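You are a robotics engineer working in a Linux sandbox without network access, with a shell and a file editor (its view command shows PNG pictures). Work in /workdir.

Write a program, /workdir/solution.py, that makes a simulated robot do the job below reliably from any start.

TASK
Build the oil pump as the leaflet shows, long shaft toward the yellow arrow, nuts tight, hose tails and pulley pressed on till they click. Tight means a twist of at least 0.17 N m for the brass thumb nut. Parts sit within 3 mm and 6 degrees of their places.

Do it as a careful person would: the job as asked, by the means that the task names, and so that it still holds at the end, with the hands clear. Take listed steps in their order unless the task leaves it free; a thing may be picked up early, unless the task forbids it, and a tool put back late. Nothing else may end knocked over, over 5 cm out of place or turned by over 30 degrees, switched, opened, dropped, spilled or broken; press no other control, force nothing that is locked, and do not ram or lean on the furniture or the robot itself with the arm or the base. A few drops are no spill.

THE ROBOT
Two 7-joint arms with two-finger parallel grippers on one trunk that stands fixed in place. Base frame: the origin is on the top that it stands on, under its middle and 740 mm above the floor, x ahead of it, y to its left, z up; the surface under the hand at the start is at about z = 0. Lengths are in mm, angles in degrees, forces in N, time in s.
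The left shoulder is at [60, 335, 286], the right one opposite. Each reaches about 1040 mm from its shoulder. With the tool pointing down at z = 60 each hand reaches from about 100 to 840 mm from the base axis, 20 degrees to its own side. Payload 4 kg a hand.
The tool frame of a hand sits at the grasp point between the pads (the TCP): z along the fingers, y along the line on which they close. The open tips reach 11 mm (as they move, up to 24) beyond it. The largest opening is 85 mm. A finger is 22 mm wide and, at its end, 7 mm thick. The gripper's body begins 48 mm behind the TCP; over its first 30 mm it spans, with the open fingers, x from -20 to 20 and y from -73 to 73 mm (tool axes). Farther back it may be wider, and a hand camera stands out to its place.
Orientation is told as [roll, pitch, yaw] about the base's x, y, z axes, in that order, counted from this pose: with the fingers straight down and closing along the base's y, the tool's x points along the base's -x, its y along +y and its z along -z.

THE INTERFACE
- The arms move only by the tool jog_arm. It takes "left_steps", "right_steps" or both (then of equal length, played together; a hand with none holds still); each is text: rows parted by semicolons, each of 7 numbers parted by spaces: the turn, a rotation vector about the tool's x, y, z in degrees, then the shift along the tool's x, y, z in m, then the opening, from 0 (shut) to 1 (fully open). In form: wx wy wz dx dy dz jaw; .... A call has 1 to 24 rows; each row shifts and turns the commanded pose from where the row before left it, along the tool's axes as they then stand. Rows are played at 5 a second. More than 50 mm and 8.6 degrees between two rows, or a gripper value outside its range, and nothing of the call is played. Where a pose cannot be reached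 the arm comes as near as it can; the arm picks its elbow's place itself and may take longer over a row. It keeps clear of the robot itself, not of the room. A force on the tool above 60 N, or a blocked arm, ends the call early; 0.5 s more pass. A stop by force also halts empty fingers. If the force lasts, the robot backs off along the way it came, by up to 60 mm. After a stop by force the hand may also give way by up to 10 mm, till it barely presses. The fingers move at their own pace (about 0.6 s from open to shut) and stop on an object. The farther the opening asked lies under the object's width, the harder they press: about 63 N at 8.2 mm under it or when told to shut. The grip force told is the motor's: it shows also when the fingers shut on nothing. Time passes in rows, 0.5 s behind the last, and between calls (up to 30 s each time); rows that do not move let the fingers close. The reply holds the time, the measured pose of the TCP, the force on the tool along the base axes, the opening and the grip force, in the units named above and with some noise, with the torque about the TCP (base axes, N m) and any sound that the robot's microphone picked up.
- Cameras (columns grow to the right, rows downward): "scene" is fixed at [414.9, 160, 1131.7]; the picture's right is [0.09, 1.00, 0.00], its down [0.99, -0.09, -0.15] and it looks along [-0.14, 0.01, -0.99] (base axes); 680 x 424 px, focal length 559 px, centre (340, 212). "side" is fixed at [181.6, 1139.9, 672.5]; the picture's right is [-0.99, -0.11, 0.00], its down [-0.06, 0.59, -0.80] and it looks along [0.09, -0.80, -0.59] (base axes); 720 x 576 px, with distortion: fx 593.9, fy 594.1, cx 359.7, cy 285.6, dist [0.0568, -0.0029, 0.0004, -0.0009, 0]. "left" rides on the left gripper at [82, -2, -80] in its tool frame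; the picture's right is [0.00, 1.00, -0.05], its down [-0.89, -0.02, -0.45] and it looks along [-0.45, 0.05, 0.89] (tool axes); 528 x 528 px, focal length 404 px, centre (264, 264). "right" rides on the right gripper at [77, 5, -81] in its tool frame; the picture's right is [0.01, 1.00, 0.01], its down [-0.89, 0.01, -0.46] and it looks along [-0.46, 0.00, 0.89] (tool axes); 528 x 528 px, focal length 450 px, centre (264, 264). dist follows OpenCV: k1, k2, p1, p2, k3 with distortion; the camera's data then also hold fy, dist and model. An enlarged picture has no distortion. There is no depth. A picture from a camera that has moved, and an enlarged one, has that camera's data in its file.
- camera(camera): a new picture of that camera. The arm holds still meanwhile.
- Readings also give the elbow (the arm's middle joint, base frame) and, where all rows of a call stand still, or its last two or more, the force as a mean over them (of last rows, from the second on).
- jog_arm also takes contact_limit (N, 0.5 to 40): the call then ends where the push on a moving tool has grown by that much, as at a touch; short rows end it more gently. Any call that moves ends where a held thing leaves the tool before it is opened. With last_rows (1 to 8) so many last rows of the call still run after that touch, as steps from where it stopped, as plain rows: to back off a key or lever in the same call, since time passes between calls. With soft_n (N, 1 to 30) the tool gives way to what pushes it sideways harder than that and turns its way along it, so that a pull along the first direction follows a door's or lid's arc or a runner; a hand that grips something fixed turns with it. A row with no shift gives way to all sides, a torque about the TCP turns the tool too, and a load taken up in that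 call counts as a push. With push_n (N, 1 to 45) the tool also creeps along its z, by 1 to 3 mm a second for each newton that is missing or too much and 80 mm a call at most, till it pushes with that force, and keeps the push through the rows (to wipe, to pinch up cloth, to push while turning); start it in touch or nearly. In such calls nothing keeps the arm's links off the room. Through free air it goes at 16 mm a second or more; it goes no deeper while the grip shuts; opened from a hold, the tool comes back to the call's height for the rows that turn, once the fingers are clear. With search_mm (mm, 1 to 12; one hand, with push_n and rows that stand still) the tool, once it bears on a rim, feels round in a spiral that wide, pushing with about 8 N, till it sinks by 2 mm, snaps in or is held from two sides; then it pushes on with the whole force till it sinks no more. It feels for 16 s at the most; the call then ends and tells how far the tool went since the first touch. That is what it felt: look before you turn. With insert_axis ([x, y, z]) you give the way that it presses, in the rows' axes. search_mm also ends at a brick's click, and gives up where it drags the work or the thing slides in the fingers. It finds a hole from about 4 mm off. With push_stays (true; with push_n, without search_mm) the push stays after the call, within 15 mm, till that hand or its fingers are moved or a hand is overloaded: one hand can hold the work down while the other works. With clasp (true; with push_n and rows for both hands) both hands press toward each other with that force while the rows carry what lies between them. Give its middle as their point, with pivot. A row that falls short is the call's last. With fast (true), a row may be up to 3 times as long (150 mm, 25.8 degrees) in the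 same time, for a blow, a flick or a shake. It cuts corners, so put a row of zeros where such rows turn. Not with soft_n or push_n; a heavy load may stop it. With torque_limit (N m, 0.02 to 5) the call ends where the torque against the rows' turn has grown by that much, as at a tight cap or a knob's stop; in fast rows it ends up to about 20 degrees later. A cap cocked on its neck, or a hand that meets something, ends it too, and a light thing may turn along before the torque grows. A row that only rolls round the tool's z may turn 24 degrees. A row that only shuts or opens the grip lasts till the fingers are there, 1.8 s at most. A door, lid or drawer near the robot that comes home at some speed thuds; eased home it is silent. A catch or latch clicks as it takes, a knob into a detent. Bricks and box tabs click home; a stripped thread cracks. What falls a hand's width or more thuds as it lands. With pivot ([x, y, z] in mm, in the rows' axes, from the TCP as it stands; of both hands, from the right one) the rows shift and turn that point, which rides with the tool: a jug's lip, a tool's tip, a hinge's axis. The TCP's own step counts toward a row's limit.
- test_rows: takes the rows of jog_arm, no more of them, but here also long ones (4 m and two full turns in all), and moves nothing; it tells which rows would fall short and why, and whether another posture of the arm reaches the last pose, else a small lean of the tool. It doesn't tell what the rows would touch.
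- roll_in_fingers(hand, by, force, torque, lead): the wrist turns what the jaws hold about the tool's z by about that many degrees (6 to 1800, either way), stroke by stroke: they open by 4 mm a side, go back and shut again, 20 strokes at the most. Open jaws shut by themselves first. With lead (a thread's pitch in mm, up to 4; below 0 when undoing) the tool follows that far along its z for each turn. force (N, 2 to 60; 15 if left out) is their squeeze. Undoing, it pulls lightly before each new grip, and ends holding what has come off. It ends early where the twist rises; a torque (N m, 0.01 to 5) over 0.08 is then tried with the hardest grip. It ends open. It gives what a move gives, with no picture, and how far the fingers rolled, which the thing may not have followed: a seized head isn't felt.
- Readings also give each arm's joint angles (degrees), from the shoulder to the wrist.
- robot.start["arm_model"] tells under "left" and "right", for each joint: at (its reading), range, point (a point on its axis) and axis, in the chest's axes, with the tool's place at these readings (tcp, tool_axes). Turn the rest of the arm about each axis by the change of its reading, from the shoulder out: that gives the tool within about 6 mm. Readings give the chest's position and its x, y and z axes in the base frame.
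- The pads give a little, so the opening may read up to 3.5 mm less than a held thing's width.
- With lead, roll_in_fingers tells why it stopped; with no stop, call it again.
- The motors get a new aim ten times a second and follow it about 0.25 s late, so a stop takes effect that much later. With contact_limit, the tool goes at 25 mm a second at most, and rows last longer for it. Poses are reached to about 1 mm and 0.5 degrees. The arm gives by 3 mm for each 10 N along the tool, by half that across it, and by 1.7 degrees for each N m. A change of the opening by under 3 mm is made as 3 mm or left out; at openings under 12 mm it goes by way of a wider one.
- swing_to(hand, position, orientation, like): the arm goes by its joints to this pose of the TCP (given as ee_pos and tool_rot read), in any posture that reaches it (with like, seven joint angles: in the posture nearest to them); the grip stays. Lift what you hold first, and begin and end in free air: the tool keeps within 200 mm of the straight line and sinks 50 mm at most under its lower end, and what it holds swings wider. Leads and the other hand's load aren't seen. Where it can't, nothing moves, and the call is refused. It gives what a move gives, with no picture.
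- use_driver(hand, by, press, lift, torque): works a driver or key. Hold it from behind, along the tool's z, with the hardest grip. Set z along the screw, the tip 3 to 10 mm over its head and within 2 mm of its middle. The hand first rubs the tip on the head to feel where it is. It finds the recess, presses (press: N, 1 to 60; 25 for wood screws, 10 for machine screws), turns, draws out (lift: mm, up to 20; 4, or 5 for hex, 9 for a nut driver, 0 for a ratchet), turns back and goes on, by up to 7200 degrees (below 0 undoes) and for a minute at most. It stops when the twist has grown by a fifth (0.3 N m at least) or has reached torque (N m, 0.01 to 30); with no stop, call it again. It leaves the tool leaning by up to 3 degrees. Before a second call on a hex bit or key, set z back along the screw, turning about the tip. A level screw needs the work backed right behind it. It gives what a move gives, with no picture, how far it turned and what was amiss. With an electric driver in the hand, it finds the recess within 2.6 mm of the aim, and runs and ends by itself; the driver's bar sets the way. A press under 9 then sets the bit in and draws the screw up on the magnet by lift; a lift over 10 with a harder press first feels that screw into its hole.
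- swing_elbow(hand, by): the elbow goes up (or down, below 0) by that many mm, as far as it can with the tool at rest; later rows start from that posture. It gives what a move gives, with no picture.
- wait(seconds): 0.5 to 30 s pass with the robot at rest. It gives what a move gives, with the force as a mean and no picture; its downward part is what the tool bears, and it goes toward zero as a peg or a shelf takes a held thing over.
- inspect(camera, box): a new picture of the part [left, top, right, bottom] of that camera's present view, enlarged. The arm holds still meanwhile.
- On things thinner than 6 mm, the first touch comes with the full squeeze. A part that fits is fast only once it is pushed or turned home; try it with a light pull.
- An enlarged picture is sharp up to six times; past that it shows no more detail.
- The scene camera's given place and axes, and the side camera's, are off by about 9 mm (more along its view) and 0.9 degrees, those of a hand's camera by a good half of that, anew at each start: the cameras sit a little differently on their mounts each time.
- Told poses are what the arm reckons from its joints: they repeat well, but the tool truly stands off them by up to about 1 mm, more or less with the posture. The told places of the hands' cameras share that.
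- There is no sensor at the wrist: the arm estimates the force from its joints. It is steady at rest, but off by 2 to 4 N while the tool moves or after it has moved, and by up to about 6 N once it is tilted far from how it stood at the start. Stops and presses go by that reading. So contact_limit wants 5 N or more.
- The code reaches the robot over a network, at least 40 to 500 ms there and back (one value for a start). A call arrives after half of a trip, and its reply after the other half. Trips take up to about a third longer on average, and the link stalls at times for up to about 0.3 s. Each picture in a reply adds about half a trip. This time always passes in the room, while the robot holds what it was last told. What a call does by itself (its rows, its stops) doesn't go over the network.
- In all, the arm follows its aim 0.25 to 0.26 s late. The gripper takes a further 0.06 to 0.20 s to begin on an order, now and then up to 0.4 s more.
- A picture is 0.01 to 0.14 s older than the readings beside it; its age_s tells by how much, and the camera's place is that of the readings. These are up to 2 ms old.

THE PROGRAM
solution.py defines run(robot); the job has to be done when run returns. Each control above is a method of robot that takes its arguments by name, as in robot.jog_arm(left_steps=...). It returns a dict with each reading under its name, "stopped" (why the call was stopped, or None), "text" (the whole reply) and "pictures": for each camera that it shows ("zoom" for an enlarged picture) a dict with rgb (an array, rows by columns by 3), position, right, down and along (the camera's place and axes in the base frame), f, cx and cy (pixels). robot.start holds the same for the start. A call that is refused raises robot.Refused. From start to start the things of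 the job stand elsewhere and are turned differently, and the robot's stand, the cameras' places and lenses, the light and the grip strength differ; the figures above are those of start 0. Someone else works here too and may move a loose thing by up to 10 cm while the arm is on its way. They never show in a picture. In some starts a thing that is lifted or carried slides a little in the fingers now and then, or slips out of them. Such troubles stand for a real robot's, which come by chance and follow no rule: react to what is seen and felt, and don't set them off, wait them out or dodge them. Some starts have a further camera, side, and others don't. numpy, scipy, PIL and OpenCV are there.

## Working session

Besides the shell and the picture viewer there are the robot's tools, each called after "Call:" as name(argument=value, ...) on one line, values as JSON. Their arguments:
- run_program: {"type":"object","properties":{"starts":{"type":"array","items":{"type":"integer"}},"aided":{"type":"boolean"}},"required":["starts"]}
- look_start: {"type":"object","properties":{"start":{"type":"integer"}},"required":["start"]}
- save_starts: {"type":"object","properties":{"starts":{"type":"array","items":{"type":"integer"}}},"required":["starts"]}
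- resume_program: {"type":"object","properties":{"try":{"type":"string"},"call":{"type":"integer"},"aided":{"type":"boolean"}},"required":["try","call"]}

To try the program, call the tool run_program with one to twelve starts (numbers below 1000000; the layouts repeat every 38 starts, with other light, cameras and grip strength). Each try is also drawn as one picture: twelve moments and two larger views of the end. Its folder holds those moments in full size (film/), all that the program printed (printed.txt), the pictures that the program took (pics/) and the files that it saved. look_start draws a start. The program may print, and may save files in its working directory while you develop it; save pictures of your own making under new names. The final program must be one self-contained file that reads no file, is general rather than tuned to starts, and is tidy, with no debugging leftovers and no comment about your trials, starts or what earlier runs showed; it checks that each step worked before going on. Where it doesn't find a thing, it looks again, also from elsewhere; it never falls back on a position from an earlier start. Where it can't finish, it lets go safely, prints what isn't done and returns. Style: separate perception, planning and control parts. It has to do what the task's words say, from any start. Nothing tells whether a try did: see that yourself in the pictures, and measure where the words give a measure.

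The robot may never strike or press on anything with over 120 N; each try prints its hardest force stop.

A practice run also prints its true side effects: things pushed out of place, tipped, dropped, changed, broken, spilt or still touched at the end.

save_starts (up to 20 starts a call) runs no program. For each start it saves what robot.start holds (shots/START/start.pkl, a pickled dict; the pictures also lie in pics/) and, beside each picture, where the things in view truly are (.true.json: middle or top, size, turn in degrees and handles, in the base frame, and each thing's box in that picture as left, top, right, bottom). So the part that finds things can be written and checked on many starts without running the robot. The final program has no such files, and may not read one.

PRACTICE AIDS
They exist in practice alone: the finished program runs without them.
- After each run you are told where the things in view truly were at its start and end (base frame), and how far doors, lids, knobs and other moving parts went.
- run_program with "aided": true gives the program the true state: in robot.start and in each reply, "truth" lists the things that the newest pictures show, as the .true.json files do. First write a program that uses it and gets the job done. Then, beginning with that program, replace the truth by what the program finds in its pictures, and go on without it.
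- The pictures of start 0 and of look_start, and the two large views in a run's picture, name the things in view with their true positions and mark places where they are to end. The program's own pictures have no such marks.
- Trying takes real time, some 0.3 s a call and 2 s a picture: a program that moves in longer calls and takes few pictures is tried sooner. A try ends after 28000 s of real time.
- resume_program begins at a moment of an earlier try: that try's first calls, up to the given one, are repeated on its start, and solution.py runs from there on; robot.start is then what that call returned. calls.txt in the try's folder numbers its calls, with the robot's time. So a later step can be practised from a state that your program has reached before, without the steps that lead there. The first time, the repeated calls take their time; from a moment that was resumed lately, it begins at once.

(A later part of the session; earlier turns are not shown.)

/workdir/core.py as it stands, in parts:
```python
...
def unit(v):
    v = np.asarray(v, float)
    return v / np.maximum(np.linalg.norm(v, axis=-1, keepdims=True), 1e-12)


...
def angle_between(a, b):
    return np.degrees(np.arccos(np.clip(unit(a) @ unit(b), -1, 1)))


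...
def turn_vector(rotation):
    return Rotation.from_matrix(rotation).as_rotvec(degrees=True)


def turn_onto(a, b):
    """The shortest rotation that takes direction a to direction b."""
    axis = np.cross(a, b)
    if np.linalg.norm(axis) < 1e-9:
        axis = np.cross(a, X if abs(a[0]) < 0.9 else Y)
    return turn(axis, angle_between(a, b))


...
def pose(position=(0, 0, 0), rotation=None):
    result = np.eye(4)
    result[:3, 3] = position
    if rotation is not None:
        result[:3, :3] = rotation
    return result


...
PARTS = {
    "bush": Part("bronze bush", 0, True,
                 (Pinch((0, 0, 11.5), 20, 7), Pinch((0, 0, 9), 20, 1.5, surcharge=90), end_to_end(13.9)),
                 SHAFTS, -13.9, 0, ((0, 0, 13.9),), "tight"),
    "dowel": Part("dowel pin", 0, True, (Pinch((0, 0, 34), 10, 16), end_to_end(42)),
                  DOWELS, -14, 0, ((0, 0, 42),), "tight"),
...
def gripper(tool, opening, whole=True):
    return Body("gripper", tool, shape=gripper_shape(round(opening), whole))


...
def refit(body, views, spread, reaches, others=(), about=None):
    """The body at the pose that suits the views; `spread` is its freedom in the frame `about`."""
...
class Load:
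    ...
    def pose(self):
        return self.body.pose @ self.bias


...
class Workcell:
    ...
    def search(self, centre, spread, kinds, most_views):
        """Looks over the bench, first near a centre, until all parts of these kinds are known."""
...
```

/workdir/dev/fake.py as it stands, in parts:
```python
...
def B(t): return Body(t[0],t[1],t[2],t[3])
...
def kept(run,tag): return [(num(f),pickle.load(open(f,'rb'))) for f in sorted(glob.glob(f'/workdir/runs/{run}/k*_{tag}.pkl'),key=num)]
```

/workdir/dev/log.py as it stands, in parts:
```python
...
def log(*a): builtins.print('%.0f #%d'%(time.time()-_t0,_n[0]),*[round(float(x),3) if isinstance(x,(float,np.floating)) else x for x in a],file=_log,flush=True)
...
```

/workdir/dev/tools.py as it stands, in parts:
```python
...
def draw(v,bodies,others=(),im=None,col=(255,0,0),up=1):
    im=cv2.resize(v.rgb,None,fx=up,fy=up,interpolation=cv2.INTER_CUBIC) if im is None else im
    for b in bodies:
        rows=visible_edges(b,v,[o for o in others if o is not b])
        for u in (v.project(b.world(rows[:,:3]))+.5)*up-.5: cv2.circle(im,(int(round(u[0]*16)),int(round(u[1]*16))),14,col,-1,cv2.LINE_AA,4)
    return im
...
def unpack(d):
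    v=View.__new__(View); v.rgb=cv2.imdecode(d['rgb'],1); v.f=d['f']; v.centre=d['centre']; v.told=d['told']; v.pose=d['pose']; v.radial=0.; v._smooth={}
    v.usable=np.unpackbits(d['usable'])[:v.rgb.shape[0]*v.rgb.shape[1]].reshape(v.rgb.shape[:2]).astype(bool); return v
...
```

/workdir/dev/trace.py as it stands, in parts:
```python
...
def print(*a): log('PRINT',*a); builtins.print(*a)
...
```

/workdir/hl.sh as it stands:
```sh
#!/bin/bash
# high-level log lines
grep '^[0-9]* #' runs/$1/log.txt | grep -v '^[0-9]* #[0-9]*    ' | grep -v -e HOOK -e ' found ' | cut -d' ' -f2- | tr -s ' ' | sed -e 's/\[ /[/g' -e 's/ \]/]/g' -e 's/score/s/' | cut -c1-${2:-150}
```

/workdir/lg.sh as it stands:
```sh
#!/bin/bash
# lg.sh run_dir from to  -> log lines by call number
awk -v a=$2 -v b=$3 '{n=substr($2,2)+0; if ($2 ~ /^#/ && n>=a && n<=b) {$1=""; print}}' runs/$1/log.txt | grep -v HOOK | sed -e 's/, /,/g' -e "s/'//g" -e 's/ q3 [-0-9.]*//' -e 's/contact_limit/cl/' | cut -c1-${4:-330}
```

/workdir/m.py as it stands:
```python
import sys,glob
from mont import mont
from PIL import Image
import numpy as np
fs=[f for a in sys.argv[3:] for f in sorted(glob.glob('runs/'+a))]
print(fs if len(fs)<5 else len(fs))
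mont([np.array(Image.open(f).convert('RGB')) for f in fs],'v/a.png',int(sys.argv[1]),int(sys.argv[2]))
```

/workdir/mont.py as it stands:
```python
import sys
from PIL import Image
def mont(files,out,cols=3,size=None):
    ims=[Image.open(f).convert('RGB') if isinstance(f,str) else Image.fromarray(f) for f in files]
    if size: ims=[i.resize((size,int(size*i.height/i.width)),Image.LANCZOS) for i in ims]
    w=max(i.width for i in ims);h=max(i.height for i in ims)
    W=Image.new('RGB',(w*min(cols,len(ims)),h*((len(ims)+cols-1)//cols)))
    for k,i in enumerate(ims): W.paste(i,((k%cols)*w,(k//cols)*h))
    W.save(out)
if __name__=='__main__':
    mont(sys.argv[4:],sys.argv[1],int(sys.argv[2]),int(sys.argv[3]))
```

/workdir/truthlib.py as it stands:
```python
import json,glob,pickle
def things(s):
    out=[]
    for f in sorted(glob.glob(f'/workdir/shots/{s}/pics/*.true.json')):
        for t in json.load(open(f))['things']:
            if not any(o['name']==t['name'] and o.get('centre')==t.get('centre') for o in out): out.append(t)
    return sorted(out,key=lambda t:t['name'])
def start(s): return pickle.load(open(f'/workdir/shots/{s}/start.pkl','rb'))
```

```bash
cd /workdir/dev; export OMP_NUM_THREADS=1; cat tools.py | head -40; cat > h1.py <<'E'
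from fake import *
import re
def cases(run):
    L=open(f'/workdir/runs/{run}/log.txt').read()
    ns={int(n) for n in re.findall(r'#(\d+) held True',L)}
    for n,d in kept(run,'held'):
        if n in ns:
            o=[float(x) for k,x in re.findall(r'#(\d+) .* o ([\d.]+) ',L) if int(k)<n][-1]
            yield n,B(d['b']),unpack(d['view']),[B(d['pump']),gripper(d['tool'],o,False)],d['tool'],B(d['r'])
def desc(r,b,tool): return '%s %s %.2f'%(((r.middle-b.middle)@tool[:3,:3]).round(1),(turn_vector(r.pose[:3,:3]@b.pose[:3,:3].T)@tool[:3,:3]).round(1),r.score)
if __name__=='__main__':
  ims=[]
  for run,m in [('024_start60',138),('020_start46',203),('020_start50',565),('024_start60',219)]:
    for n,body,view,others,tool,r in cases(run):
        if n!=m: continue
        pads = tool @ pose(17 * Z)
        sight = pose(body.middle, turn_onto(tool[:3, 2], body.middle - view.eye) @ tool[:3, :3])
        k = refit(body, [view], (1, 1, 0.03, 0.5, 0.1, 0.5), (1.2, 0.7, 0.4, 0.25), others, sight)
        s = refit(body, [view], (2, 1, 2, 0.5, 3, 3), (2.5, 1.5, 0.8, 0.4, 0.25), others, pads)
        print(run,n,'kept',desc(k,body,tool),'slid',desc(s,body,tool),'res',desc(r,body,tool))
        ims+=[draw(view,[s]),draw(view,[r])]
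  from mont import mont; mont(ims,'/workdir/v/a.png',4,420)
E
python3 h1.py
```

```text
import pickle,glob,sys,time
sys.path.insert(0,'/workdir')
from mont import mont
from core import *
import copy
np.set_printoptions(suppress=True,linewidth=200)
def moved(v,p):
    w=copy.copy(v); w.pose=p; return w
def draw(v,bodies,others=(),im=None,col=(255,0,0),up=1):
    im=cv2.resize(v.rgb,None,fx=up,fy=up,interpolation=cv2.INTER_CUBIC) if im is None else im
    for b in bodies:
        rows=visible_edges(b,v,[o for o in others if o is not b])
        for u in (v.project(b.world(rows[:,:3]))+.5)*up-.5: cv2.circle(im,(int(round(u[0]*16)),int(round(u[1]*16))),14,col,-1,cv2.LINE_AA,4)
    return im
def all_rows(shape,eye):
    h=shape.hides; shape.hides=lambda p,e,g=0:np.zeros(len(p),bool)
    r=shape.outline(eye); shape.hides=h
    return r
def fit_dims(build,dims,pairs,pose_spread,reaches,sig=1.5,shared=None,quiet=False):
    """dims: dict; pairs: [(body,view)], each with own camera nudge (about the body)"""
    names=list(dims); d=np.array([dims[n] for n in names],float); d0=d.copy(); pairs=list(pairs); nd=len(d)
    acc=np.zeros((len(pairs),6)); ps=np.array(pose_spread,float)
    for reach in reaches:
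        sh=build(**dict(zip(names,d))); shs=[build(**dict(zip(names,d+1e-4*e))) for e in np.eye(nd)]
        Js=[];O=[];M=[]
        for i,(b,v) in enumerate(pairs):
            b=Body(b.kind,b.pose,b.scale,0,sh); pairs[i]=(b,v)
            eye=b.local(v.eye); rows=all_rows(sh,eye); ok=~sh.hides(rows[:,:3],eye)&v.shows(v.project(b.world(rows[:,:3])),3)
            px,n=edge_pixels(b,v,rows[ok]); span=max(2,reach*v.pixels_per_mm(b.middle))
            o,s=edges_across(v,px,n,span); J=np.zeros((len(px),nd+6*len(pairs)))
            for k in range(nd):
                r2=all_rows(shs[k],eye)
                if len(r2)==len(rows): J[:,k]=((v.project(b.world(r2[ok,:3]))-px)*n).sum(1)/1e-4*sig
            for k in range(6): J[:,nd+6*i+k]=((v.project(b.at(b.pose@nudge(np.eye(6)[k]*1e-3)).world(rows[ok,:3]))-px)*n).sum(1)/1e-3*ps[k]
            Js.append(J/span);O.append(o/span);M.append(clarity(s)*np.sqrt(s/(s[:,:1]+1e-6)))
        J=np.vstack(Js);O=np.vstack(O);M=np.vstack(M);ch=np.zeros(J.shape[1])
        for w in (.7,.55,.45,.35,.3,.25):
            W=M/(1+((O-(J@ch)[:,None])/w)**2)**2;p=W.argmax(1)[:,None];W=np.take_along_axis(W,p,1)[:,0]/(2*w)**2;T=np.take_along_axis(O,p,1)[:,0]
            ch=np.linalg.solve(J.T*W@J+np.eye(len(ch)),J.T@(W*T)-np.r_[(d-d0)/sig,(acc/ps).ravel()])
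        d=d+ch[:nd]*sig; c=ch[nd:].reshape(-1,6)*ps; acc+=c
024_start60 138 kept [-0.2  0.1 -0.1] [-0.2 -0.   0.1] 0.51 slid [-1.3  0.2  0.8] [-0.  -0.9  0.8] 0.51 res [-1.5  0.4  1.2] [-0.3 25.   1.3] 0.73
020_start46 203 kept [0.2 0.1 0.1] [-0.1  0.   0. ] 0.22 slid [-0.3 -0.4  0.2] [ 0.3 -1.5  0.1] 0.38 res [-2.8  0.4 -2.4] [ 0.3  9.4 -1.4] 0.61
020_start50 565 kept [ 0.  -0.2  0. ] [-0.1 -0.   0. ] 0.45 slid [-0.8 -0.3 -1.1] [-0.2 -2.  -0.1] 0.39 res [-7.1 -1.   2.1] [-0.3 16.   1.6] 0.60
024_start60 219 kept [-0.2  0.2 -0.1] [-0.1 -0.   0.1] 0.52 slid [ 1.3  0.2 -1.2] [-0.1  2.3  2. ] 0.75 res [ 1.3  0.2 -1.2] [-0.1  2.3  2. ] 0.75
```

View /workdir/v/a.png

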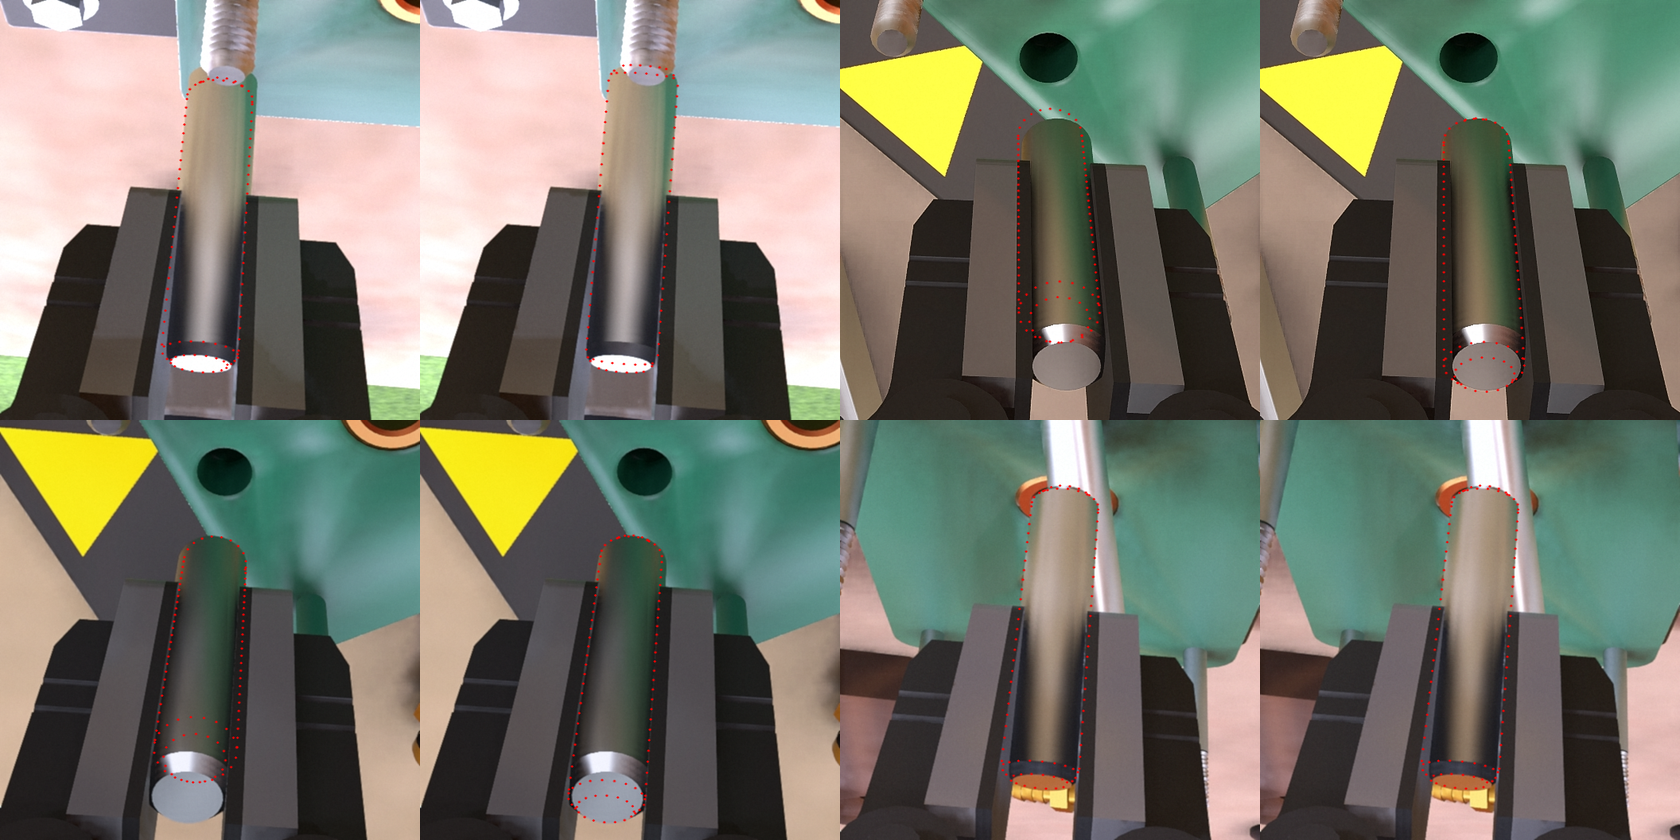

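```bash
cd /workdir/dev; export OMP_NUM_THREADS=1; cat > h2.py <<'E'
from h1 import *
import os
for run in sorted(os.listdir('/workdir/runs')):
    if run[:3] not in('019','024','018'): continue
    L=open(f'/workdir/runs/{run}/log.txt').read()
    low=[(int(n),np.array(v.split(),float)) for n,v in re.findall(r'#(\d+) lowered \w+ \[(.*?)\]',L)]
    for n,body,view,others,tool,r in cases(run):
        if body.kind!=sys.argv[1]: continue
        nx=[(k,v) for k,v in low if n<k<n+25]
        if not nx: continue
        k,v=nx[0]; pump=others[0]; sh=(r.pose[:3,3]-body.pose[:3,3])@pump.pose[:3,:3]
        pl=min(PARTS[body.kind].places,key=lambda p:np.linalg.norm(v[:2]-p)); off=v[:2]-pl
        s=unit(body.middle-view.eye)@pump.pose[:3,:3]; h=unit(s[:2]); c=np.array([-h[1],h[0]])
        wig=len(re.findall(r'#(%s) +jog_ . 24 '%'|'.join(map(str,range(n+1,k))),L))
        if np.linalg.norm(sh[:2])>float(sys.argv[2]) or wig or np.linalg.norm(off)>1.2: print(run,n,'tilt %2.0f sightz %.2f'%(angle_between(tool[:3,2],-Z),s[2]),'shift along %.1f across %.1f z %.1f | off along %.1f across %.1f'%(sh[:2]@h,sh[:2]@c,sh[2],off@h,off@c),'wig',wig,'%.2f'%r.score)
E
python3 h2.py dowel 0.5
```

```text
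018_start24 132 tilt  0 sightz -0.79 shift along -1.3 across 0.3 z 0.4 | off along -0.8 across -0.2 wig 0 0.82
018_start24 158 tilt 15 sightz -0.61 shift along -2.1 across 0.2 z 0.7 | off along -0.0 across -0.0 wig 0 0.76
018_start34 132 tilt 30 sightz -0.98 shift along -0.5 across -0.0 z 1.0 | off along -0.2 across 0.0 wig 1 0.77
018_start34 168 tilt 30 sightz -0.98 shift along -0.3 across -0.0 z -0.1 | off along -0.5 across 0.0 wig 1 0.91
018_start36 132 tilt  0 sightz -0.78 shift along -1.0 across 0.3 z 0.3 | off along -0.3 across 0.1 wig 1 0.67
018_start36 164 tilt  0 sightz -0.78 shift along -2.1 across 0.1 z 0.7 | off along -1.5 across 0.2 wig 1 0.72
018_start4 125 tilt  0 sightz -0.79 shift along -2.5 across 0.2 z 3.1 | off along -1.5 across -0.1 wig 3 0.70
018_start4 164 tilt  0 sightz -0.79 shift along 0.0 across -0.5 z 0.0 | off along 0.2 across 0.2 wig 1 0.56
019_start11 138 tilt  0 sightz -0.79 shift along -0.0 across 0.2 z -0.0 | off along 0.9 across 0.3 wig 1 0.56
019_start11 167 tilt  0 sightz -0.79 shift along -0.1 across -0.1 z -0.0 | off along 0.8 across 0.3 wig 1 0.54
019_start18 396 tilt 15 sightz -0.91 shift along 0.2 across -0.1 z 0.1 | off along 0.8 across -0.3 wig 1 0.62
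019_start18 426 tilt 15 sightz -0.91 shift along -0.4 across 0.2 z -0.2 | off along 0.4 across -0.0 wig 1 0.66
019_start19 149 tilt 30 sightz -0.41 shift along -2.0 across -0.8 z 0.4 | off along -0.5 across -0.9 wig 1 0.82
019_start19 180 tilt 45 sightz -0.18 shift along -2.8 across -0.1 z 1.3 | off along -0.8 across 0.2 wig 1 0.78
019_start2 154 tilt  0 sightz -0.81 shift along 0.7 across 0.4 z -1.9 | off along 1.2 across -0.2 wig 0 0.66
019_start2 185 tilt 15 sightz -0.64 shift along -0.6 across 0.5 z -0.3 | off along 1.7 across -0.1 wig 1 0.59
019_start25 132 tilt  0 sightz -0.80 shift along 0.2 across 0.5 z 0.1 | off along 0.7 across 0.4 wig 1 0.74
019_start25 163 tilt  0 sightz -0.79 shift along -0.5 across -0.1 z -0.4 | off along 0.0 across 0.1 wig 0 0.80
019_start3 138 tilt  0 sightz -0.79 shift along -1.8 across -0.3 z 1.1 | off along -1.0 across 0.5 wig 1 0.63
019_start3 169 tilt  0 sightz -0.79 shift along -0.2 across -0.0 z -0.2 | off along -0.3 across 0.1 wig 1 0.67
019_start31 139 tilt  0 sightz -0.79 shift along -0.2 across 0.8 z -0.2 | off along 0.7 across -0.2 wig 1 0.67
019_start31 171 tilt 15 sightz -0.63 shift along -0.5 across -0.5 z 0.3 | off along 0.8 across -0.1 wig 1 0.74
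019_start5 123 tilt  0 sightz -0.80 shift along -1.6 across 0.5 z 1.5 | off along -1.2 across 0.1 wig 1 0.70
019_start5 156 tilt  0 sightz -0.80 shift along 0.4 across -0.1 z 0.3 | off along 0.1 across 0.2 wig 1 0.76
024_start52 129 tilt 15 sightz -0.63 shift along -2.4 across -0.4 z 1.3 | off along -0.9 across -0.5 wig 0 0.73
024_start52 162 tilt 15 sightz -0.90 shift along 0.9 across -0.4 z -4.5 | off along 1.5 across 0.3 wig 0 0.68
024_start53 127 tilt  0 sightz -0.78 shift along -0.0 across -0.2 z -0.0 | off along 1.4 across 0.2 wig 0 0.61
024_start54 120 tilt 15 sightz -0.64 shift along -1.2 across -0.2 z 0.5 | off along -0.3 across 0.0 wig 1 0.70
024_start54 157 tilt 30 sightz -0.35 shift along -0.3 across 0.7 z -0.8 | off along 1.1 across 0.1 wig 0 0.64
024_start55 166 tilt  0 sightz -0.82 shift along 1.2 across 0.2 z -2.2 | off along 1.4 across -0.2 wig 1 0.69
024_start55 200 tilt  0 sightz -0.82 shift along 1.4 across -0.6 z -2.5 | off along 1.8 across 0.0 wig 1 0.72
024_start58 159 tilt  0 sightz -0.80 shift along 0.1 across 0.3 z 0.1 | off along -0.2 across -0.2 wig 1 0.67
024_start58 199 tilt  0 sightz -0.80 shift along -1.7 across -0.6 z 1.5 | off along -1.4 across 0.2 wig 2 0.68
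024_start59 142 tilt  0 sightz -0.80 shift along -0.3 across 0.1 z -0.2 | off along 0.9 across -0.1 wig 1 0.68
024_start59 169 tilt  0 sightz -0.79 shift along -0.1 across -0.1 z -0.5 | off along 0.8 across 0.5 wig 1 0.55
024_start60 138 tilt 30 sightz -0.40 shift along -6.7 across 0.6 z 1.5 | off along -0.3 across 0.6 wig 0 0.73
024_start60 219 tilt 30 sightz -0.40 shift along -2.6 across 0.5 z 0.4 | off along -44.6 across -16.2 wig 1 0.75
024_start60 302 tilt 60 sightz 0.09 shift along 0.0 across -0.1 z -0.0 | off along -21.1 across 0.3 wig 1 0.58
024_start60 509 tilt 45 sightz -0.15 shift along -0.2 across -1.4 z 0.1 | off along 0.1 across 0.2 wig 0 0.81
024_start61 164 tilt  0 sightz -0.79 shift along 0.2 across 0.5 z 0.1 | off along 0.2 across 1.5 wig 0 0.58
024_start64 132 tilt  0 sightz -0.80 shift along -1.5 across -0.3 z 0.8 | off along -1.4 across -0.1 wig 0 0.81
024_start64 162 tilt  0 sightz -0.80 shift along 0.0 across -0.4 z 0.0 | off along 0.5 across 0.1 wig 1 0.80
024_start65 171 tilt  0 sightz -0.79 shift along -0.5 across 0.0 z -0.4 | off along -0.3 across 0.5 wig 1 0.65
024_start65 210 tilt  0 sightz -0.80 shift along 0.2 across -0.1 z 0.2 | off along -0.5 across -0.9 wig 1 0.46
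024_start66 131 tilt 15 sightz -0.62 shift along -1.2 across -0.1 z 1.0 | off along 0.2 across -0.4 wig 0 0.67
024_start66 160 tilt 15 sightz -0.62 shift along -1.6 across 0.5 z 1.1 | off along 0.2 across -0.1 wig 1 0.83
024_start75 128 tilt  0 sightz -0.80 shift along -1.5 across -0.4 z 0.8 | off along -0.6 across -0.3 wig 3 0.89
024_start75 147 tilt  1 sightz -0.80 shift along -0.9 across 0.4 z -7.3 | off along -0.6 across 0.4 wig 1 0.92
024_start75 177 tilt  0 sightz -0.80 shift along -0.0 across 0.3 z -0.0 | off along 0.1 across 0.1 wig 1 0.83
```

```bash
cd /workdir/dev; export OMP_NUM_THREADS=1; cat > h3.py <<'E'
from h1 import *
import os
from multiprocessing import Pool
def one(run):
    out=[]
    L=open(f'/workdir/runs/{run}/log.txt').read()
    low=[(int(n),np.array(v.split(),float)) for n,v in re.findall(r'#(\d+) lowered \w+ \[(.*?)\]',L)]
    for n,body,view,others,tool,r in cases(run):
        if body.kind not in sys.argv[1:]: continue
        nx=[(k,v) for k,v in low if n<k<n+25]
        if not nx or re.search(r'#(%s) put down'%'|'.join(map(str,range(n-6,n))),L): continue
        k,v=nx[0]; pump=others[0]; R=pump.pose[:3,:3]
        pl=min(PARTS[body.kind].places,key=lambda p:np.linalg.norm(v[:2]-p)); off=v[:2]-pl
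        if np.linalg.norm(off)>4: continue
        s=unit(body.middle-view.eye)@R; h=unit(s[:2])
        pads = tool @ pose(17 * Z)
        sight = pose(body.middle, turn_onto(tool[:3, 2], body.middle - view.eye) @ tool[:3, :3])
        plumb = pose(pads[:3,3], turn_onto(tool[:3, 2], -Z) @ tool[:3, :3])
        C=[refit(body, [view], (1, 1, 0.03, 0.5, 0.1, 0.5), (1.2, 0.7, 0.4, 0.25), others, sight),
           refit(body, [view], (0.03, 1, 2, 1, 3, 3), (2.5, 1.5, 0.8, 0.4, 0.25), others, plumb),
           refit(body, [view], (1, 1, 0.03, 1, 1, 2), (2,1.2, 0.7, 0.4, 0.25), others, sight),
           r]
        e=[((c.pose[:3,3]-r.pose[:3,3])@R)[:2]@h+off@h for c in C]
        p=[(turn_vector(c.pose[:3,:3]@body.pose[:3,:3].T)@tool[:3,1]) for c in C]
        out.append((run,n,s[2],e,[c.score for c in C],p,[(c.middle-body.middle)[2] for c in C]))
    return out
if __name__=='__main__':
    O=sum(Pool(2).map(one,[r for r in sorted(os.listdir('/workdir/runs')) if r[:3] in('019','024','018')]),[])
    E=np.array([o[3] for o in O]); print(len(O),'mean',E.mean(0).round(2),'sd',E.std(0).round(2),'score',np.mean([o[4] for o in O],0).round(2),'pitch sd',np.std([o[5] for o in O],0).round(2))
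    for o in O:
        if abs(np.array(o[3])-E.mean(0)).max()>1.3 or np.ptp(o[4])>.2: print(o[0][:3],o[0][9:],o[1],'%.1f'%o[2],np.round(o[3],1),np.round(o[4],2),np.round(o[5],1)[1:],np.round(o[6],1))
E
python3 h3.py dowel
```

```text
51 mean [0.7  0.29 0.57 0.07] sd [1.06 1.08 1.1  0.85] score [0.63 0.69 0.66 0.7 ] pitch sd [0.01 0.71 0.33 3.47]
018 24 158 -0.6 [ 2.2  0.8  2.2 -0. ] [0.63 0.76 0.7  0.76] [ 2.5 -0.1  1.6] [ 0.2 -0.2  0.2  0.7]
018 36 164 -0.8 [-0.  -0.3  0.3 -1.5] [0.58 0.6  0.58 0.72] [ 1.6 -0.5  0.6] [-0.4 -1.5 -0.4  0.7]
018 4 125 -0.8 [ 1.   0.4  0.5 -1.5] [0.49 0.59 0.58 0.7 ] [ 1.1  0.9 -0.5] [ 0.  -0.2 -0.1  3.1]
019 19 149 -0.4 [ 1.6  0.2  1.6 -0.5] [0.62 0.77 0.62 0.82] [2.8 0.1 1.6] [ 0.2 -0.1  0.2  0.4]
019 19 180 -0.2 [ 2.1  1.2  2.1 -0.8] [0.59 0.64 0.59 0.78] [ 1.5  0.  -0.3] [0.3 1.3 0.3 1.3]
019 2 154 -0.8 [0.3 0.4 0.2 1.2] [0.51 0.7  0.72 0.66] [0.3 0.4 1. ] [-0.2 -0.6 -0.2 -2. ]
019 2 185 -0.6 [2.1 1.6 1.8 1.7] [0.5  0.59 0.57 0.59] [1.4 0.5 1.2] [-0.2 -0.2 -0.4 -0.3]
019 3 138 -0.8 [ 0.6 -0.1  0.6 -1. ] [0.5  0.71 0.61 0.63] [1.7 0.1 0.5] [-0.1 -0.5 -0.1  1.1]
024 52 162 -0.9 [0.4 0.1 0.2 1.5] [0.55 0.66 0.59 0.68] [1.3 0.4 1.8] [-0.1 -0.4 -0.2 -4.5]
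024 55 166 -0.8 [0.3 0.2 0.2 1.4] [0.61 0.61 0.68 0.69] [0.1 0.3 1.6] [ 0.   0.1  0.  -2.2]
024 55 200 -0.8 [0.6 0.3 0.5 1.8] [0.62 0.62 0.62 0.72] [0.1 0.3 1.8] [ 0.1  0.5  0.1 -2.5]
024 58 199 -0.8 [ 0.4 -0.4  0.3 -1.4] [0.52 0.73 0.56 0.68] [1.4 0.  0.6] [ 0.1 -0.2  0.   1.5]
024 60 138 -0.4 [ 6.5  6.7  6.6 -0.3] [0.51 0.55 0.55 0.73] [-0.6 -0.3 25. ] [ 0.2  0.3  0.3 -0.3]
024 60 140 0.0 [-0.7 -0.6 -0.7 -0.7] [0.7 0.7 0.7 0.7] [-0.3 -0.1 -0. ] [-0.2 -0.2 -0.3 -0.2]
024 60 449 -0.8 [-0.7 -0.9 -0.7 -0.7] [0.72 0.72 0.72 0.72] [0.  0.1 0. ] [0.1 0.3 0.1 0.1]
024 60 509 -0.1 [0.3 0.3 0.3 0.1] [0.6  0.89 0.79 0.81] [0.1 0.1 0.1] [0.1 0.1 0.1 0.1]
024 64 132 -0.8 [ 0.  -0.7 -0.  -1.4] [0.7  0.79 0.7  0.81] [1.6 0.1 0.9] [-0.  -0.4 -0.   0.8]
024 65 210 -0.8 [-0.5 -1.6 -0.6 -0.5] [0.46 0.5  0.47 0.46] [1.6 0.1 0. ] [0.2 0.2 0.1 0.2]
024 75 147 -0.8 [ 0.3 -0.3  0.2 -0.6] [0.59 0.57 0.58 0.92] [ 1.3  0.2 -0.4] [-0.1 -0.3 -0.1 -7.3]
```

```bash
cd /workdir; ./hl.sh 020_start46 170 | awk '{n=substr($1,2)+0; if(n>=185&&n<=225)print}'; ./hl.sh 020_start50 170 | awk '{n=substr($1,2)+0; if(n>=550&&n<=590)print}'; python3 m.py 4 400 '020_start46/d19[0-9]_dow*' '020_start46/d20[0-3]_dow*' '020_start50/d55[5-9]_dow*' '020_start50/d56[0-5]_dow*' '017_start13/d18[0-9]_dow*held*' '017_start13/d190_*'
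```

```text
#185 PRINT Trying again: the dowel pin slipped out of the fingers.
#194 chosen left cost 21.166 direct True open 23.311 width 9.311 tilt 0.0 [300.75 -254.58 15.54]
#196 recognise dowel -> dowel [-1.37 8.81 0.] ang 0.002 tilt 0.0 s 0.6
#200 held False [-0.2 0.36 0.08] [0.07 -0.46 0.01] s 0.14
#200 held False [-0.15 -0.32 -0.03] [0. 0.24 0.] s 0.267
#203 held True [-2.84 0.45 -2.42] [0.32 9.43 -1.42] s 0.613
#205 pump [0.33 0.3 0.06] s 0.887
#215 lowered True [50.71 -0.75 -7.88]
#218 pump [-0.19 -0.26 -0.06] s 0.904
#218 seated dowel [0.02 -0. 11.65] [-0.12 0.06 0.] s 0.42
#222 felt rise -2.65
#222 PRINT Trying again: the dowel pin did not go home.
#556 chosen left cost 21.537 direct True open 23.382 width 9.382 tilt 0.0 [297.43 -95.14 15.99]
#558 recognise dowel -> dowel [-3.43 6.5 -0.] ang 0.001 tilt 0.0 s 0.581
#562 held False [-0.14 0.11 0.04] [0.14 0.07 -0.] s 0.398
#562 held False [-0.08 -0. 0.08] [0.14 0.06 -0.01] s 0.399
#565 held True [-7.06 -1. 2.09] [-0.27 16.01 1.62] s 0.595
#567 held True [-0.13 -0.22 -0.12] [0.12 0.01 -0.04] s 0.515
#569 pump [0.36 0.18 -0.3] s 0.841
#578 lowered True [54.28 -0.51 -9.6]
#581 pump [0.03 0.34 -0.01] s 0.821
#581 seated dowel [0. 0. -0.68] [-0.05 0.09 0.] s 0.068
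#583 pump [-0.13 -0.28 -0.1] s 0.809
#583 seated dowel [0. 0.01 0.79] [-0.08 0.01 -0.] s 0.133
#587 felt rise -3.162
#587 PRINT Trying again: the dowel pin did not go home.
8
```

View /workdir/v/a.png

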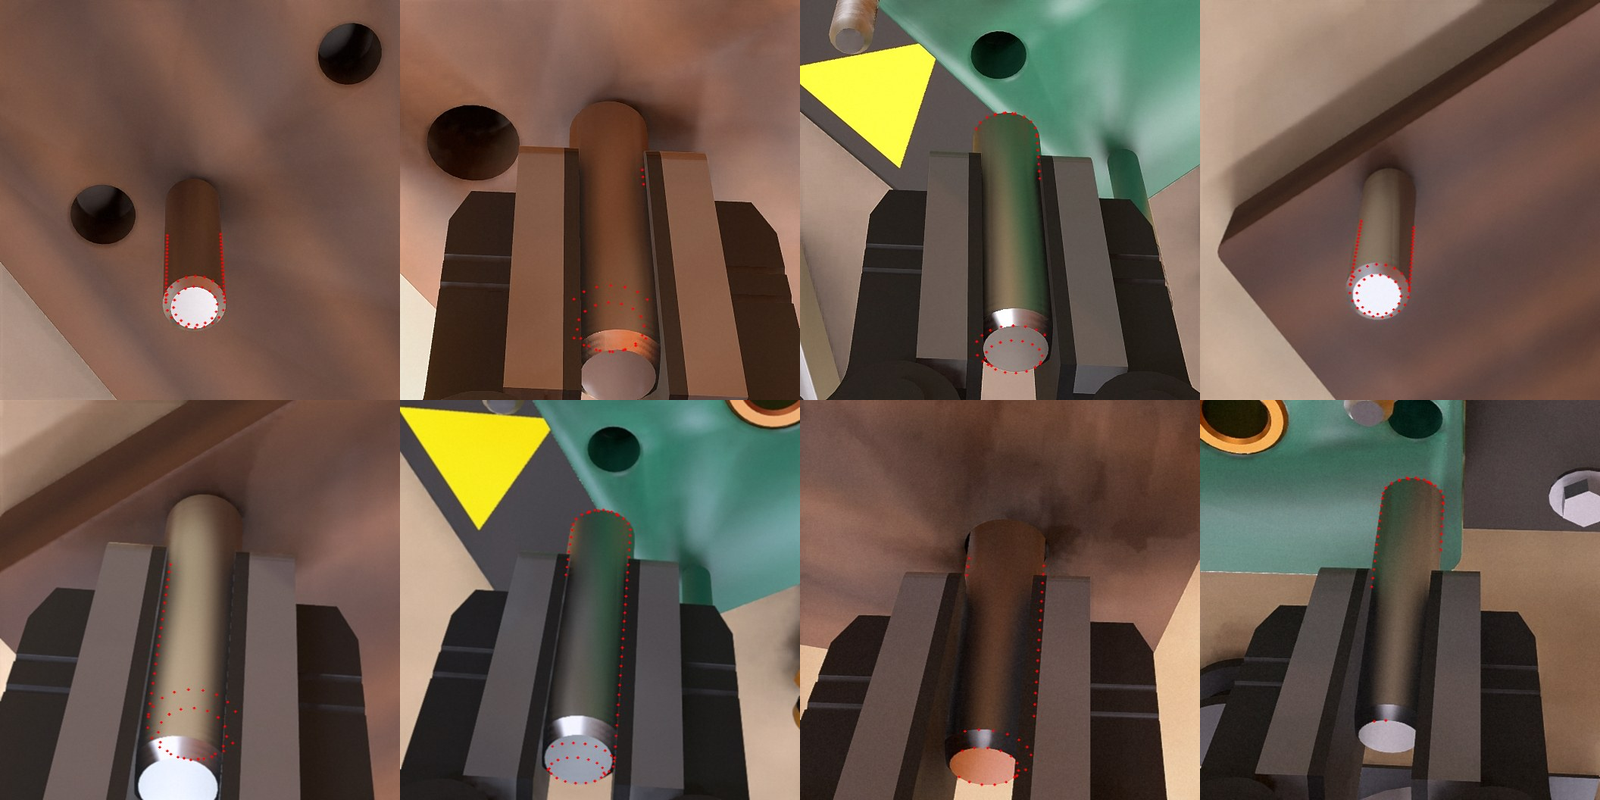

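```bash
cd /workdir/dev; export OMP_NUM_THREADS=1; python3 h3.py "hose tail"; python3 h3.py nut; python3 h3.py bush pulley;  python3 h3.py "long gear" "short gear"; python3 h3.py case cover
```

```text
41 mean [0.79 0.85 0.81 0.79] sd [0.66 0.7  0.65 0.66] score [0.69 0.69 0.69 0.7 ] pitch sd [0.01 0.51 0.26 0.01]
019 19 590 0.0 [-0.5 -0.5 -0.4 -0.5] [0.73 0.72 0.73 0.73] [ 0.1 -0.2 -0. ] [0.4 0.4 0.4 0.4]
024 58 601 0.1 [ 0. -1.  0.  0.] [0.42 0.42 0.42 0.54] [1.9 0.1 0. ] [-0.  -0.1 -0.  -0. ]
024 65 615 0.1 [-1.5 -1.1 -1.5 -1.5] [0.68 0.68 0.68 0.68] [-0.6 -0.   0. ] [0.6 0.6 0.6 0.6]
90 mean [-0.2  -0.15 -0.21 -0.21] sd [0.41 0.39 0.44 0.36] score [0.8  0.82 0.82 0.82] pitch sd [0.01 0.21 0.15 0.08]
018 36 387 -0.8 [-1.6 -1.5 -1.6 -1.6] [0.81 0.81 0.81 0.81] [ 0.1 -0.1 -0. ] [-0.1 -0.3 -0.1 -0.1]
019 2 466 -0.8 [ 1.   0.8  1.1 -0.6] [0.64 0.7  0.65 0.82] [-0.6 -0.4  0.6] [0.3 0.8 0.3 2. ]
024 55 1113 -0.8 [-1.7 -0.7 -1.9 -0.5] [0.74 0.85 0.72 0.86] [-0.1  0.7 -0.3] [-0.7 -2.  -0.8 -2.2]
024 59 268 -0.8 [-0.1  0.1 -1.1 -0.3] [0.28 0.83 0.76 0.79] [-0.4 -0.  -0.4] [-0.1 -2.2 -0.8 -1.7]
024 61 276 -0.7 [-0.1  0.  -1.  -0.4] [0.2  0.83 0.8  0.81] [0.3 0.2 0.2] [-0.2 -2.1 -0.9 -1.6]
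68 mean [-0.05 -0.06 -0.05  0.02] sd [0.49 0.53 0.54 0.39] score [0.82 0.83 0.83 0.85] pitch sd [0.03 0.32 0.22 0.08]
019 11 105 -0.8 [-0.  -0.2  0.   0.4] [0.34 0.35 0.33 0.85] [ 1.5 -0.4  0. ] [-0.1  0.  -0.1  1.6]
019 18 154 -0.4 [-0.5 -0.1 -0.5  0.1] [0.17 0.22 0.18 0.89] [-0.9 -0.   0.4] [-0.3 -1.3 -0.3 -3.5]
019 19 122 -0.8 [1.3 0.9 1.3 1.3] [0.86 0.85 0.86 0.86] [ 0.2  0.  -0. ] [0.3 0.6 0.3 0.3]
024 53 103 -0.2 [-2.6 -2.6 -2.6 -0.3] [0.8 0.8 0.8 0.9] [ 0.1  0.1 -0.2] [ 0.   0.   0.  -0.4]
024 54 78 -0.7 [-0.4 -0.7 -1.4  0.3] [0.35 0.92 0.84 0.92] [1.1 0.9 0.4] [-0.  -1.6 -0.9 -2.4]
024 59 632 -0.8 [0.2 0.3 1.1 0.7] [0.34 0.8  0.62 0.81] [ 0.3  0.4 -0.1] [-0.1  2.2  0.7  1.8]
47 mean [-0.24 -0.26 -0.26 -0.16] sd [0.49 0.46 0.46 0.42] score [0.71 0.73 0.72 0.74] pitch sd [0.03 0.54 0.35 0.59]
018 4 237 -0.5 [0.1 0.5 0.2 0.3] [0.46 0.77 0.51 0.78] [-0.2 -0.1 -0.6] [-0.4 -0.4 -0.3 -0.2]
019 19 235 -0.8 [1.2 1.3 1.2 1.2] [0.72 0.72 0.72 0.72] [-0.2 -0.  -0. ] [0.1 0.2 0.1 0.1]
024 54 250 -0.7 [-0.8 -0.5 -0.4 -0.4] [0.4  0.45 0.37 0.8 ] [-0.  -0.3 -0.3] [-0.3 -1.8 -0.1 -5. ]
024 55 930 0.1 [-1.9 -0.2 -1.   0.6] [0.54 0.61 0.59 0.71] [-2.  -1.2 -4. ] [-0.2  0.1 -0.  -0.2]
024 60 582 -0.8 [-1.1 -1.1 -1.4 -0.7] [0.48 0.78 0.66 0.83] [ 0.4 -1.3 -1. ] [-0.2 -2.8 -0.8 -2.1]
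47 mean [0.1  0.13 0.13 0.08] sd [0.41 0.48 0.42 0.35] score [0.64 0.66 0.66 0.68] pitch sd [0.03 0.29 0.27 0.21]
018 34 258 -0.8 [0.6 0.5 0.6 0.4] [0.26 0.45 0.26 0.47] [ 0.4 -0.2  0.4] [-0.  -1.5 -0.1 -1.5]
018 4 254 -0.8 [0.3 0.7 0.7 1. ] [0.27 0.53 0.29 0.59] [-0.2 -0.9 -0.5] [-0.3  0.5 -0.2 -0.1]
019 5 273 -0.8 [-0.5 -0.4 -0.3 -0.3] [0.19 0.5  0.51 0.51] [-0.  -0.1 -0.2] [-0.1  0.2  0.1  0.2]
024 55 964 -0.8 [-0.2  0.1 -0.9  0.3] [0.26 0.53 0.37 0.52] [-0.1  0.7 -0.2] [-0.3 -2.2 -0.7 -2.4]
024 61 257 -0.6 [ 1.8  2.1  1.7 -0.4] [0.23 0.27 0.27 0.51] [-0.2 -0.  -1.2] [-0.3 -0.5 -0.4  0.5]
```

```bash
cd /workdir; ./hl.sh 024_start55 170 | awk '{n=substr($1,2)+0; if(n>=230&&n<=940)print}'; grep -n ' found ' runs/024_start55/log.txt | awk '{print $2}' | tr '\n' ' '; for s in 59 61 65; do n=$(grep 'not gripped' runs/024_start$s/log.txt | head -1 | awk '{print substr($2,2)}'); ./lg.sh 024_start$s $((n-9)) $n 190| grep -v found; echo; done; ./lg.sh 024_start60 383 388 190
```

```text
#235 recognise case -> case [-0.33 -0.72 0.05] ang 0.037 tilt 0.004 s 0.95
#239 held False [-0.23 0.09 -0.13] [-0.24 0.2 0.38] s 0.862
#239 held False [0.13 0.04 -0.13] [-0.24 0.2 -0.18] s 0.863
#245 held True [0.08 -0.43 0.28] [-0.07 -0. 0.06] s 0.818
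#247 pump [0.07 0.3 0.02] s 0.849
#251 lowered True [0.06 0.6 0.21]
#255 pump [0.13 0.33 -0.03] s 0.758
#255 seated case [0.08 -0.04 0.62] [0.33 0.05 0.07] s 0.874
#255 ===== long gear (18, 0)
#255 chosen left cost 31.318 direct True open 25.716 width 11.716 tilt 0.0 [55.63 -151.49 36.11]
#262 recognise long gear -> long gear [-0.99 0.97 0.01] ang 0.05 tilt 0.004 s 0.661
#266 held False [-0.4 -0.05 0.67] [0.11 0.38 -0.13] s 0.582
#266 held False [-0.36 0.08 0.6] [0.11 0.38 -0.04] s 0.582
#270 PRINT Trying again: the long shaft gear slipped out of the fingers.
#402 PRINT Trying again: no long shaft gear was found.
#495 PRINT Trying again: no long shaft gear was found.
#593 PRINT Trying again: no long shaft gear was found.
#698 PRINT Trying again: no long shaft gear was found.
#788 PRINT Trying again: no long shaft gear was found.
#890 PRINT Trying again: no long shaft gear was found.
#906 chosen left cost 178.111 direct False open 25.716 width 11.716 tilt 15.458 [97.18 -55.16 14.81]
#908 recognise long gear -> long gear [-1.63 1.14 -0.] ang 1.234 tilt 90.013 s 0.643
#912 held False [-0.31 0.43 0.17] [0.03 0.13 -0.12] s 0.666
#913 put down
#916 held True [0.01 -0.07 0.01] [-0.01 -0. 0.17] s 0.702
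#920 chosen left cost 82.497 direct True open 25.716 width 11.716 tilt 30.0 [550. 470. 14.82]
#922 recognise long gear -> long gear [1.05 -0.35 0.] ang 0.248 tilt 90.195 s 0.566
#926 held False [-0.13 -0.01 0.02] [-0.29 0.08 0.11] s 0.656
#930 held True [0.37 0.24 -0.32] [0.3 -3.95 0.15] s 0.707
#932 pump [-0.26 -0.17 1.06] s 0.475
#934 lowered True [18.05 0.7 -12.9]
#938 pump [-0.17 -0.08 0.18] s 0.474
#938 seated long gear [-0.03 -0.12 0.07] [0.4 -0.08 0.39] s 0.684
#938 ===== short gear (-18, 0)
#938 chosen left cost 14.726 direct True open 25.716 width 11.716 tilt 0.0 [358.92 -50.79 18.19]
#940 recognise short gear -> short gear [-0.88 1.04 0.06] ang 0.036 tilt 0.0 s 0.901
#52 #59 #68 #78 #85 #93 #102 #277 #284 #291 #299 #306 #313 #322 #331 #341 #351 #360 #369 #378 #385 #393 #402 #411 #418 #427 #434 #442 #450 #458 #465 #473 #480 #488 #495 #502 #509 #519 #526 #535 #544 #552 #560 #567 #576 #585 #593 #601 #608 #615 #624 #634 #644 #655 #663 #671 #679 #688 #698 #705 #712 #719 #726 #733 #742 #750 #757 #765 #772 #781 #788 #797 #804 #814 #824 #831 #839 #848 #856 #866 #874 #883 #890 #899 #906  #97 jog_ r 5 t 187.8 [321.0,121.7,262.6] [0.2,-0.1,-120.1] F [0.9,0.1,-1.8] M [-0.09,0.08,-0.08] o 0.0 56.4
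 #98 swin r 1 {position: [440.0,-330.08,370.0],orientation: [0.0,0.0,180.0],like: [-0.2,9.1,0.0,84.9,0.0,86.0,0.2]} t 191.6 [440.2,-330.7,370.4] [-0.1,0.1,179.9] F [0.4,3.0,-1.0] M [-0.49,0.
 #99 jog_ r 3 t 192.7 [440.3,-330.3,370.2] [0.0,0.0,180.0] F [0.4,3.0,-1.1] M [-0.5,0.03,-0.14] o 0.0 56.7
 #100 jog_ l 10 t 195.3 [399.6,392.6,118.1] [0.1,0.1,164.7] F [0.8,1.2,-1.2] M [-0.24,-0.1,-0.09] o 33.5 0.1
 #101 recognise bush -> bush [ 2.84 0.15 -0.03] ang 0.046 tilt 0.0 score 0.91
 #102 jog_ l 2 {cl: 12} t 197.3 [402.2,393.3,84.3] [0.1,0.0,165.2] F [0.4,-0.5,-1.9] M [0.19,-0.3,0.02] o 33.5 0.0
 #103 jog_ l 12 {cl: 9} t 200.3 [402.3,393.7,28.7] [0.2,0.0,165.2] F [-0.9,0.1,-1.1] M [0.09,-0.31,-0.03] o 33.5 0.1
 #104 jog_ l 1 t 201.4 [402.2,393.7,28.7] [0.1,0.0,165.2] F [0.0,-0.1,-1.1] M [0.15,-0.24,0.02] o 0.0 58.9
 #105 jog_ l 1 t 202.6 [402.2,393.7,28.6] [0.2,0.0,165.2] F [0.0,-0.1,-1.1] M [0.15,-0.23,0.02] o 34.1 0.1
 #106 jog_ l 6 t 204.3 [402.3,393.0,119.0] [0.1,0.0,165.2] F [1.1,0.3,-2.7] M [-0.03,-0.08,-0.04] o 34.1 0.1
 #106 PRINT Trying again: the bronze bush was not gripped.

 #326 jog_ l 4 t 734.0 [282.7,-43.1,263.1] [0.0,0.2,166.0] F [-0.8,0.8,1.0] M [-0.14,0.09,0.1] o 32.0 0.0
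 #327 swin l 1 {position: [319.64,480.03,370.0],orientation: [0.0,0.0,-150.0],like: [-30.2,-1.8,0.0,96.7,-0.0,85.1,0.2]} t 738.8 [319.1,480.3,370.3] [0.1,0.1,-150.2] F [0.5,-0.5,1.9] M [0.08
 #328 jog_ l 3 t 740.2 [319.4,480.2,370.0] [0.1,0.1,-150.2] F [0.6,-0.4,0.9] M [0.09,0.21,-0.04] o 32.0 0.0
 #329 jog_ r 20 t 745.2 [285.6,125.3,121.7] [0.1,-0.1,-135.2] F [-0.7,-1.0,-0.6] M [0.03,-0.23,0.03] o 38.4 0.0
 #330 recognise nut -> nut [-0.43 0.23 0. ] ang 0.006 tilt 0.0 score 0.846
 #331 jog_ r 2 {cl: 12} t 748.0 [285.5,125.9,86.8] [0.1,0.0,-134.7] F [-2.6,-0.3,1.9] M [-0.1,-0.43,0.0] o 38.4 0.0
 #332 jog_ r 12 {cl: 9} t 751.3 [285.2,126.1,31.3] [0.1,0.0,-134.7] F [-1.9,0.6,-1.3] M [-0.13,-0.28,0.08] o 38.4 0.1
 #333 jog_ r 1 t 752.7 [285.4,126.1,31.5] [0.1,0.0,-134.7] F [-2.0,0.6,-1.2] M [-0.12,-0.28,0.08] o 0.0 45.5
 #334 jog_ r 1 t 754.3 [285.4,126.1,31.5] [0.1,0.0,-134.7] F [-1.9,0.6,-1.3] M [-0.13,-0.28,0.08] o 38.1 0.2
 #335 jog_ r 6 t 756.3 [285.7,125.8,121.6] [0.1,0.0,-134.7] F [-1.8,-0.4,-0.2] M [-0.1,-0.32,-0.06] o 38.1 0.1
 #335 PRINT Trying again: the brass thumb nut was not gripped.

 #377 jog_ r 4 t 773.4 [272.8,17.5,256.0] [0.1,-0.2,-113.4] F [0.6,-3.1,-0.1] M [0.42,0.1,-0.11] o 32.8 0.0
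 #378 swin r 1 {position: [427.15,-428.25,370.0],orientation: [-0.0,0.0,165.0],like: [-15.2,9.1,0.0,84.9,-0.0,86.0,0.2]} t 777.3 [426.9,-428.7,370.0] [0.1,-0.1,164.9] F [0.1,-3.5,0.5] M [0.5
 #379 jog_ r 3 t 778.6 [427.2,-428.4,370.2] [0.1,-0.1,165.0] F [-0.1,-4.1,0.7] M [0.59,-0.07,-0.13] o 32.8 0.2
 #380 jog_ l 8 t 781.0 [428.2,410.4,113.4] [-0.1,0.0,75.1] F [-1.7,1.9,1.7] M [-0.19,-0.17,0.05] o 38.4 0.1
 #381 recognise nut -> nut [ 0.72 -0.85 0. ] ang 0.001 tilt 0.0 score 0.69
 #382 jog_ l 2 {cl: 12} t 783.6 [428.3,410.3,79.4] [-0.1,0.1,75.1] F [0.2,1.6,0.5] M [-0.08,-0.04,0.14] o 38.4 0.1
 #383 jog_ l 11 {cl: 9} t 786.6 [428.9,409.8,24.4] [-0.1,0.0,75.1] F [0.7,2.7,0.7] M [-0.33,0.03,0.12] o 38.4 0.1
 #384 jog_ l 1 t 788.0 [428.9,409.8,24.5] [-0.1,0.0,74.6] F [0.6,2.5,0.8] M [-0.34,0.13,0.21] o 0.0 27.7
 #385 jog_ l 1 t 789.3 [428.8,409.8,24.5] [-0.1,0.0,74.6] F [0.6,2.4,0.8] M [-0.33,0.13,0.21] o 38.8 0.1
 #386 jog_ l 6 t 791.3 [429.1,410.0,114.9] [-0.2,0.0,74.6] F [-0.2,2.8,-3.1] M [-0.38,-0.06,-0.23] o 38.8 0.1
 #386 PRINT Trying again: the brass thumb nut was not gripped.

 #383 recognise dowel -> dowel [ 0.62 1.15 -0. ] ang 2.213 tilt 90.146 score 0.748
 #384 jog_ r 2 {cl: 12} t 777.5 [467.0,426.5,49.3] [0.0,60.1,-92.3] F [1.1,1.0,0.5] M [-0.2,0.17,-0.02] o 23.6 0.1
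 #385 jog_ r 12 {cl: 9} t 780.5 [469.2,474.6,21.6] [0.1,60.1,-92.1] F [0.4,1.6,0.4] M [-0.08,0.16,-0.02] o 23.6 0.1
 #386 jog_ r 1 t 781.8 [469.3,474.5,21.5] [0.1,60.1,-92.2] F [0.4,1.4,0.5] M [-0.15,0.15,-0.01] o 0.0 27.5
 #387 jog_ r 1 t 783.0 [469.3,474.5,21.6] [0.0,60.1,-92.2] F [0.4,1.2,0.7] M [-0.14,0.15,0.0] o 23.9 0.0
 #388 jog_ r 6 t 784.9 [466.5,396.4,66.7] [0.1,60.1,-92.1] F [0.4,1.1,-0.6] M [0.05,0.08,0.03] o 23.9 0.1
 #388 PRINT Trying again: the dowel pin was not gripped.
```

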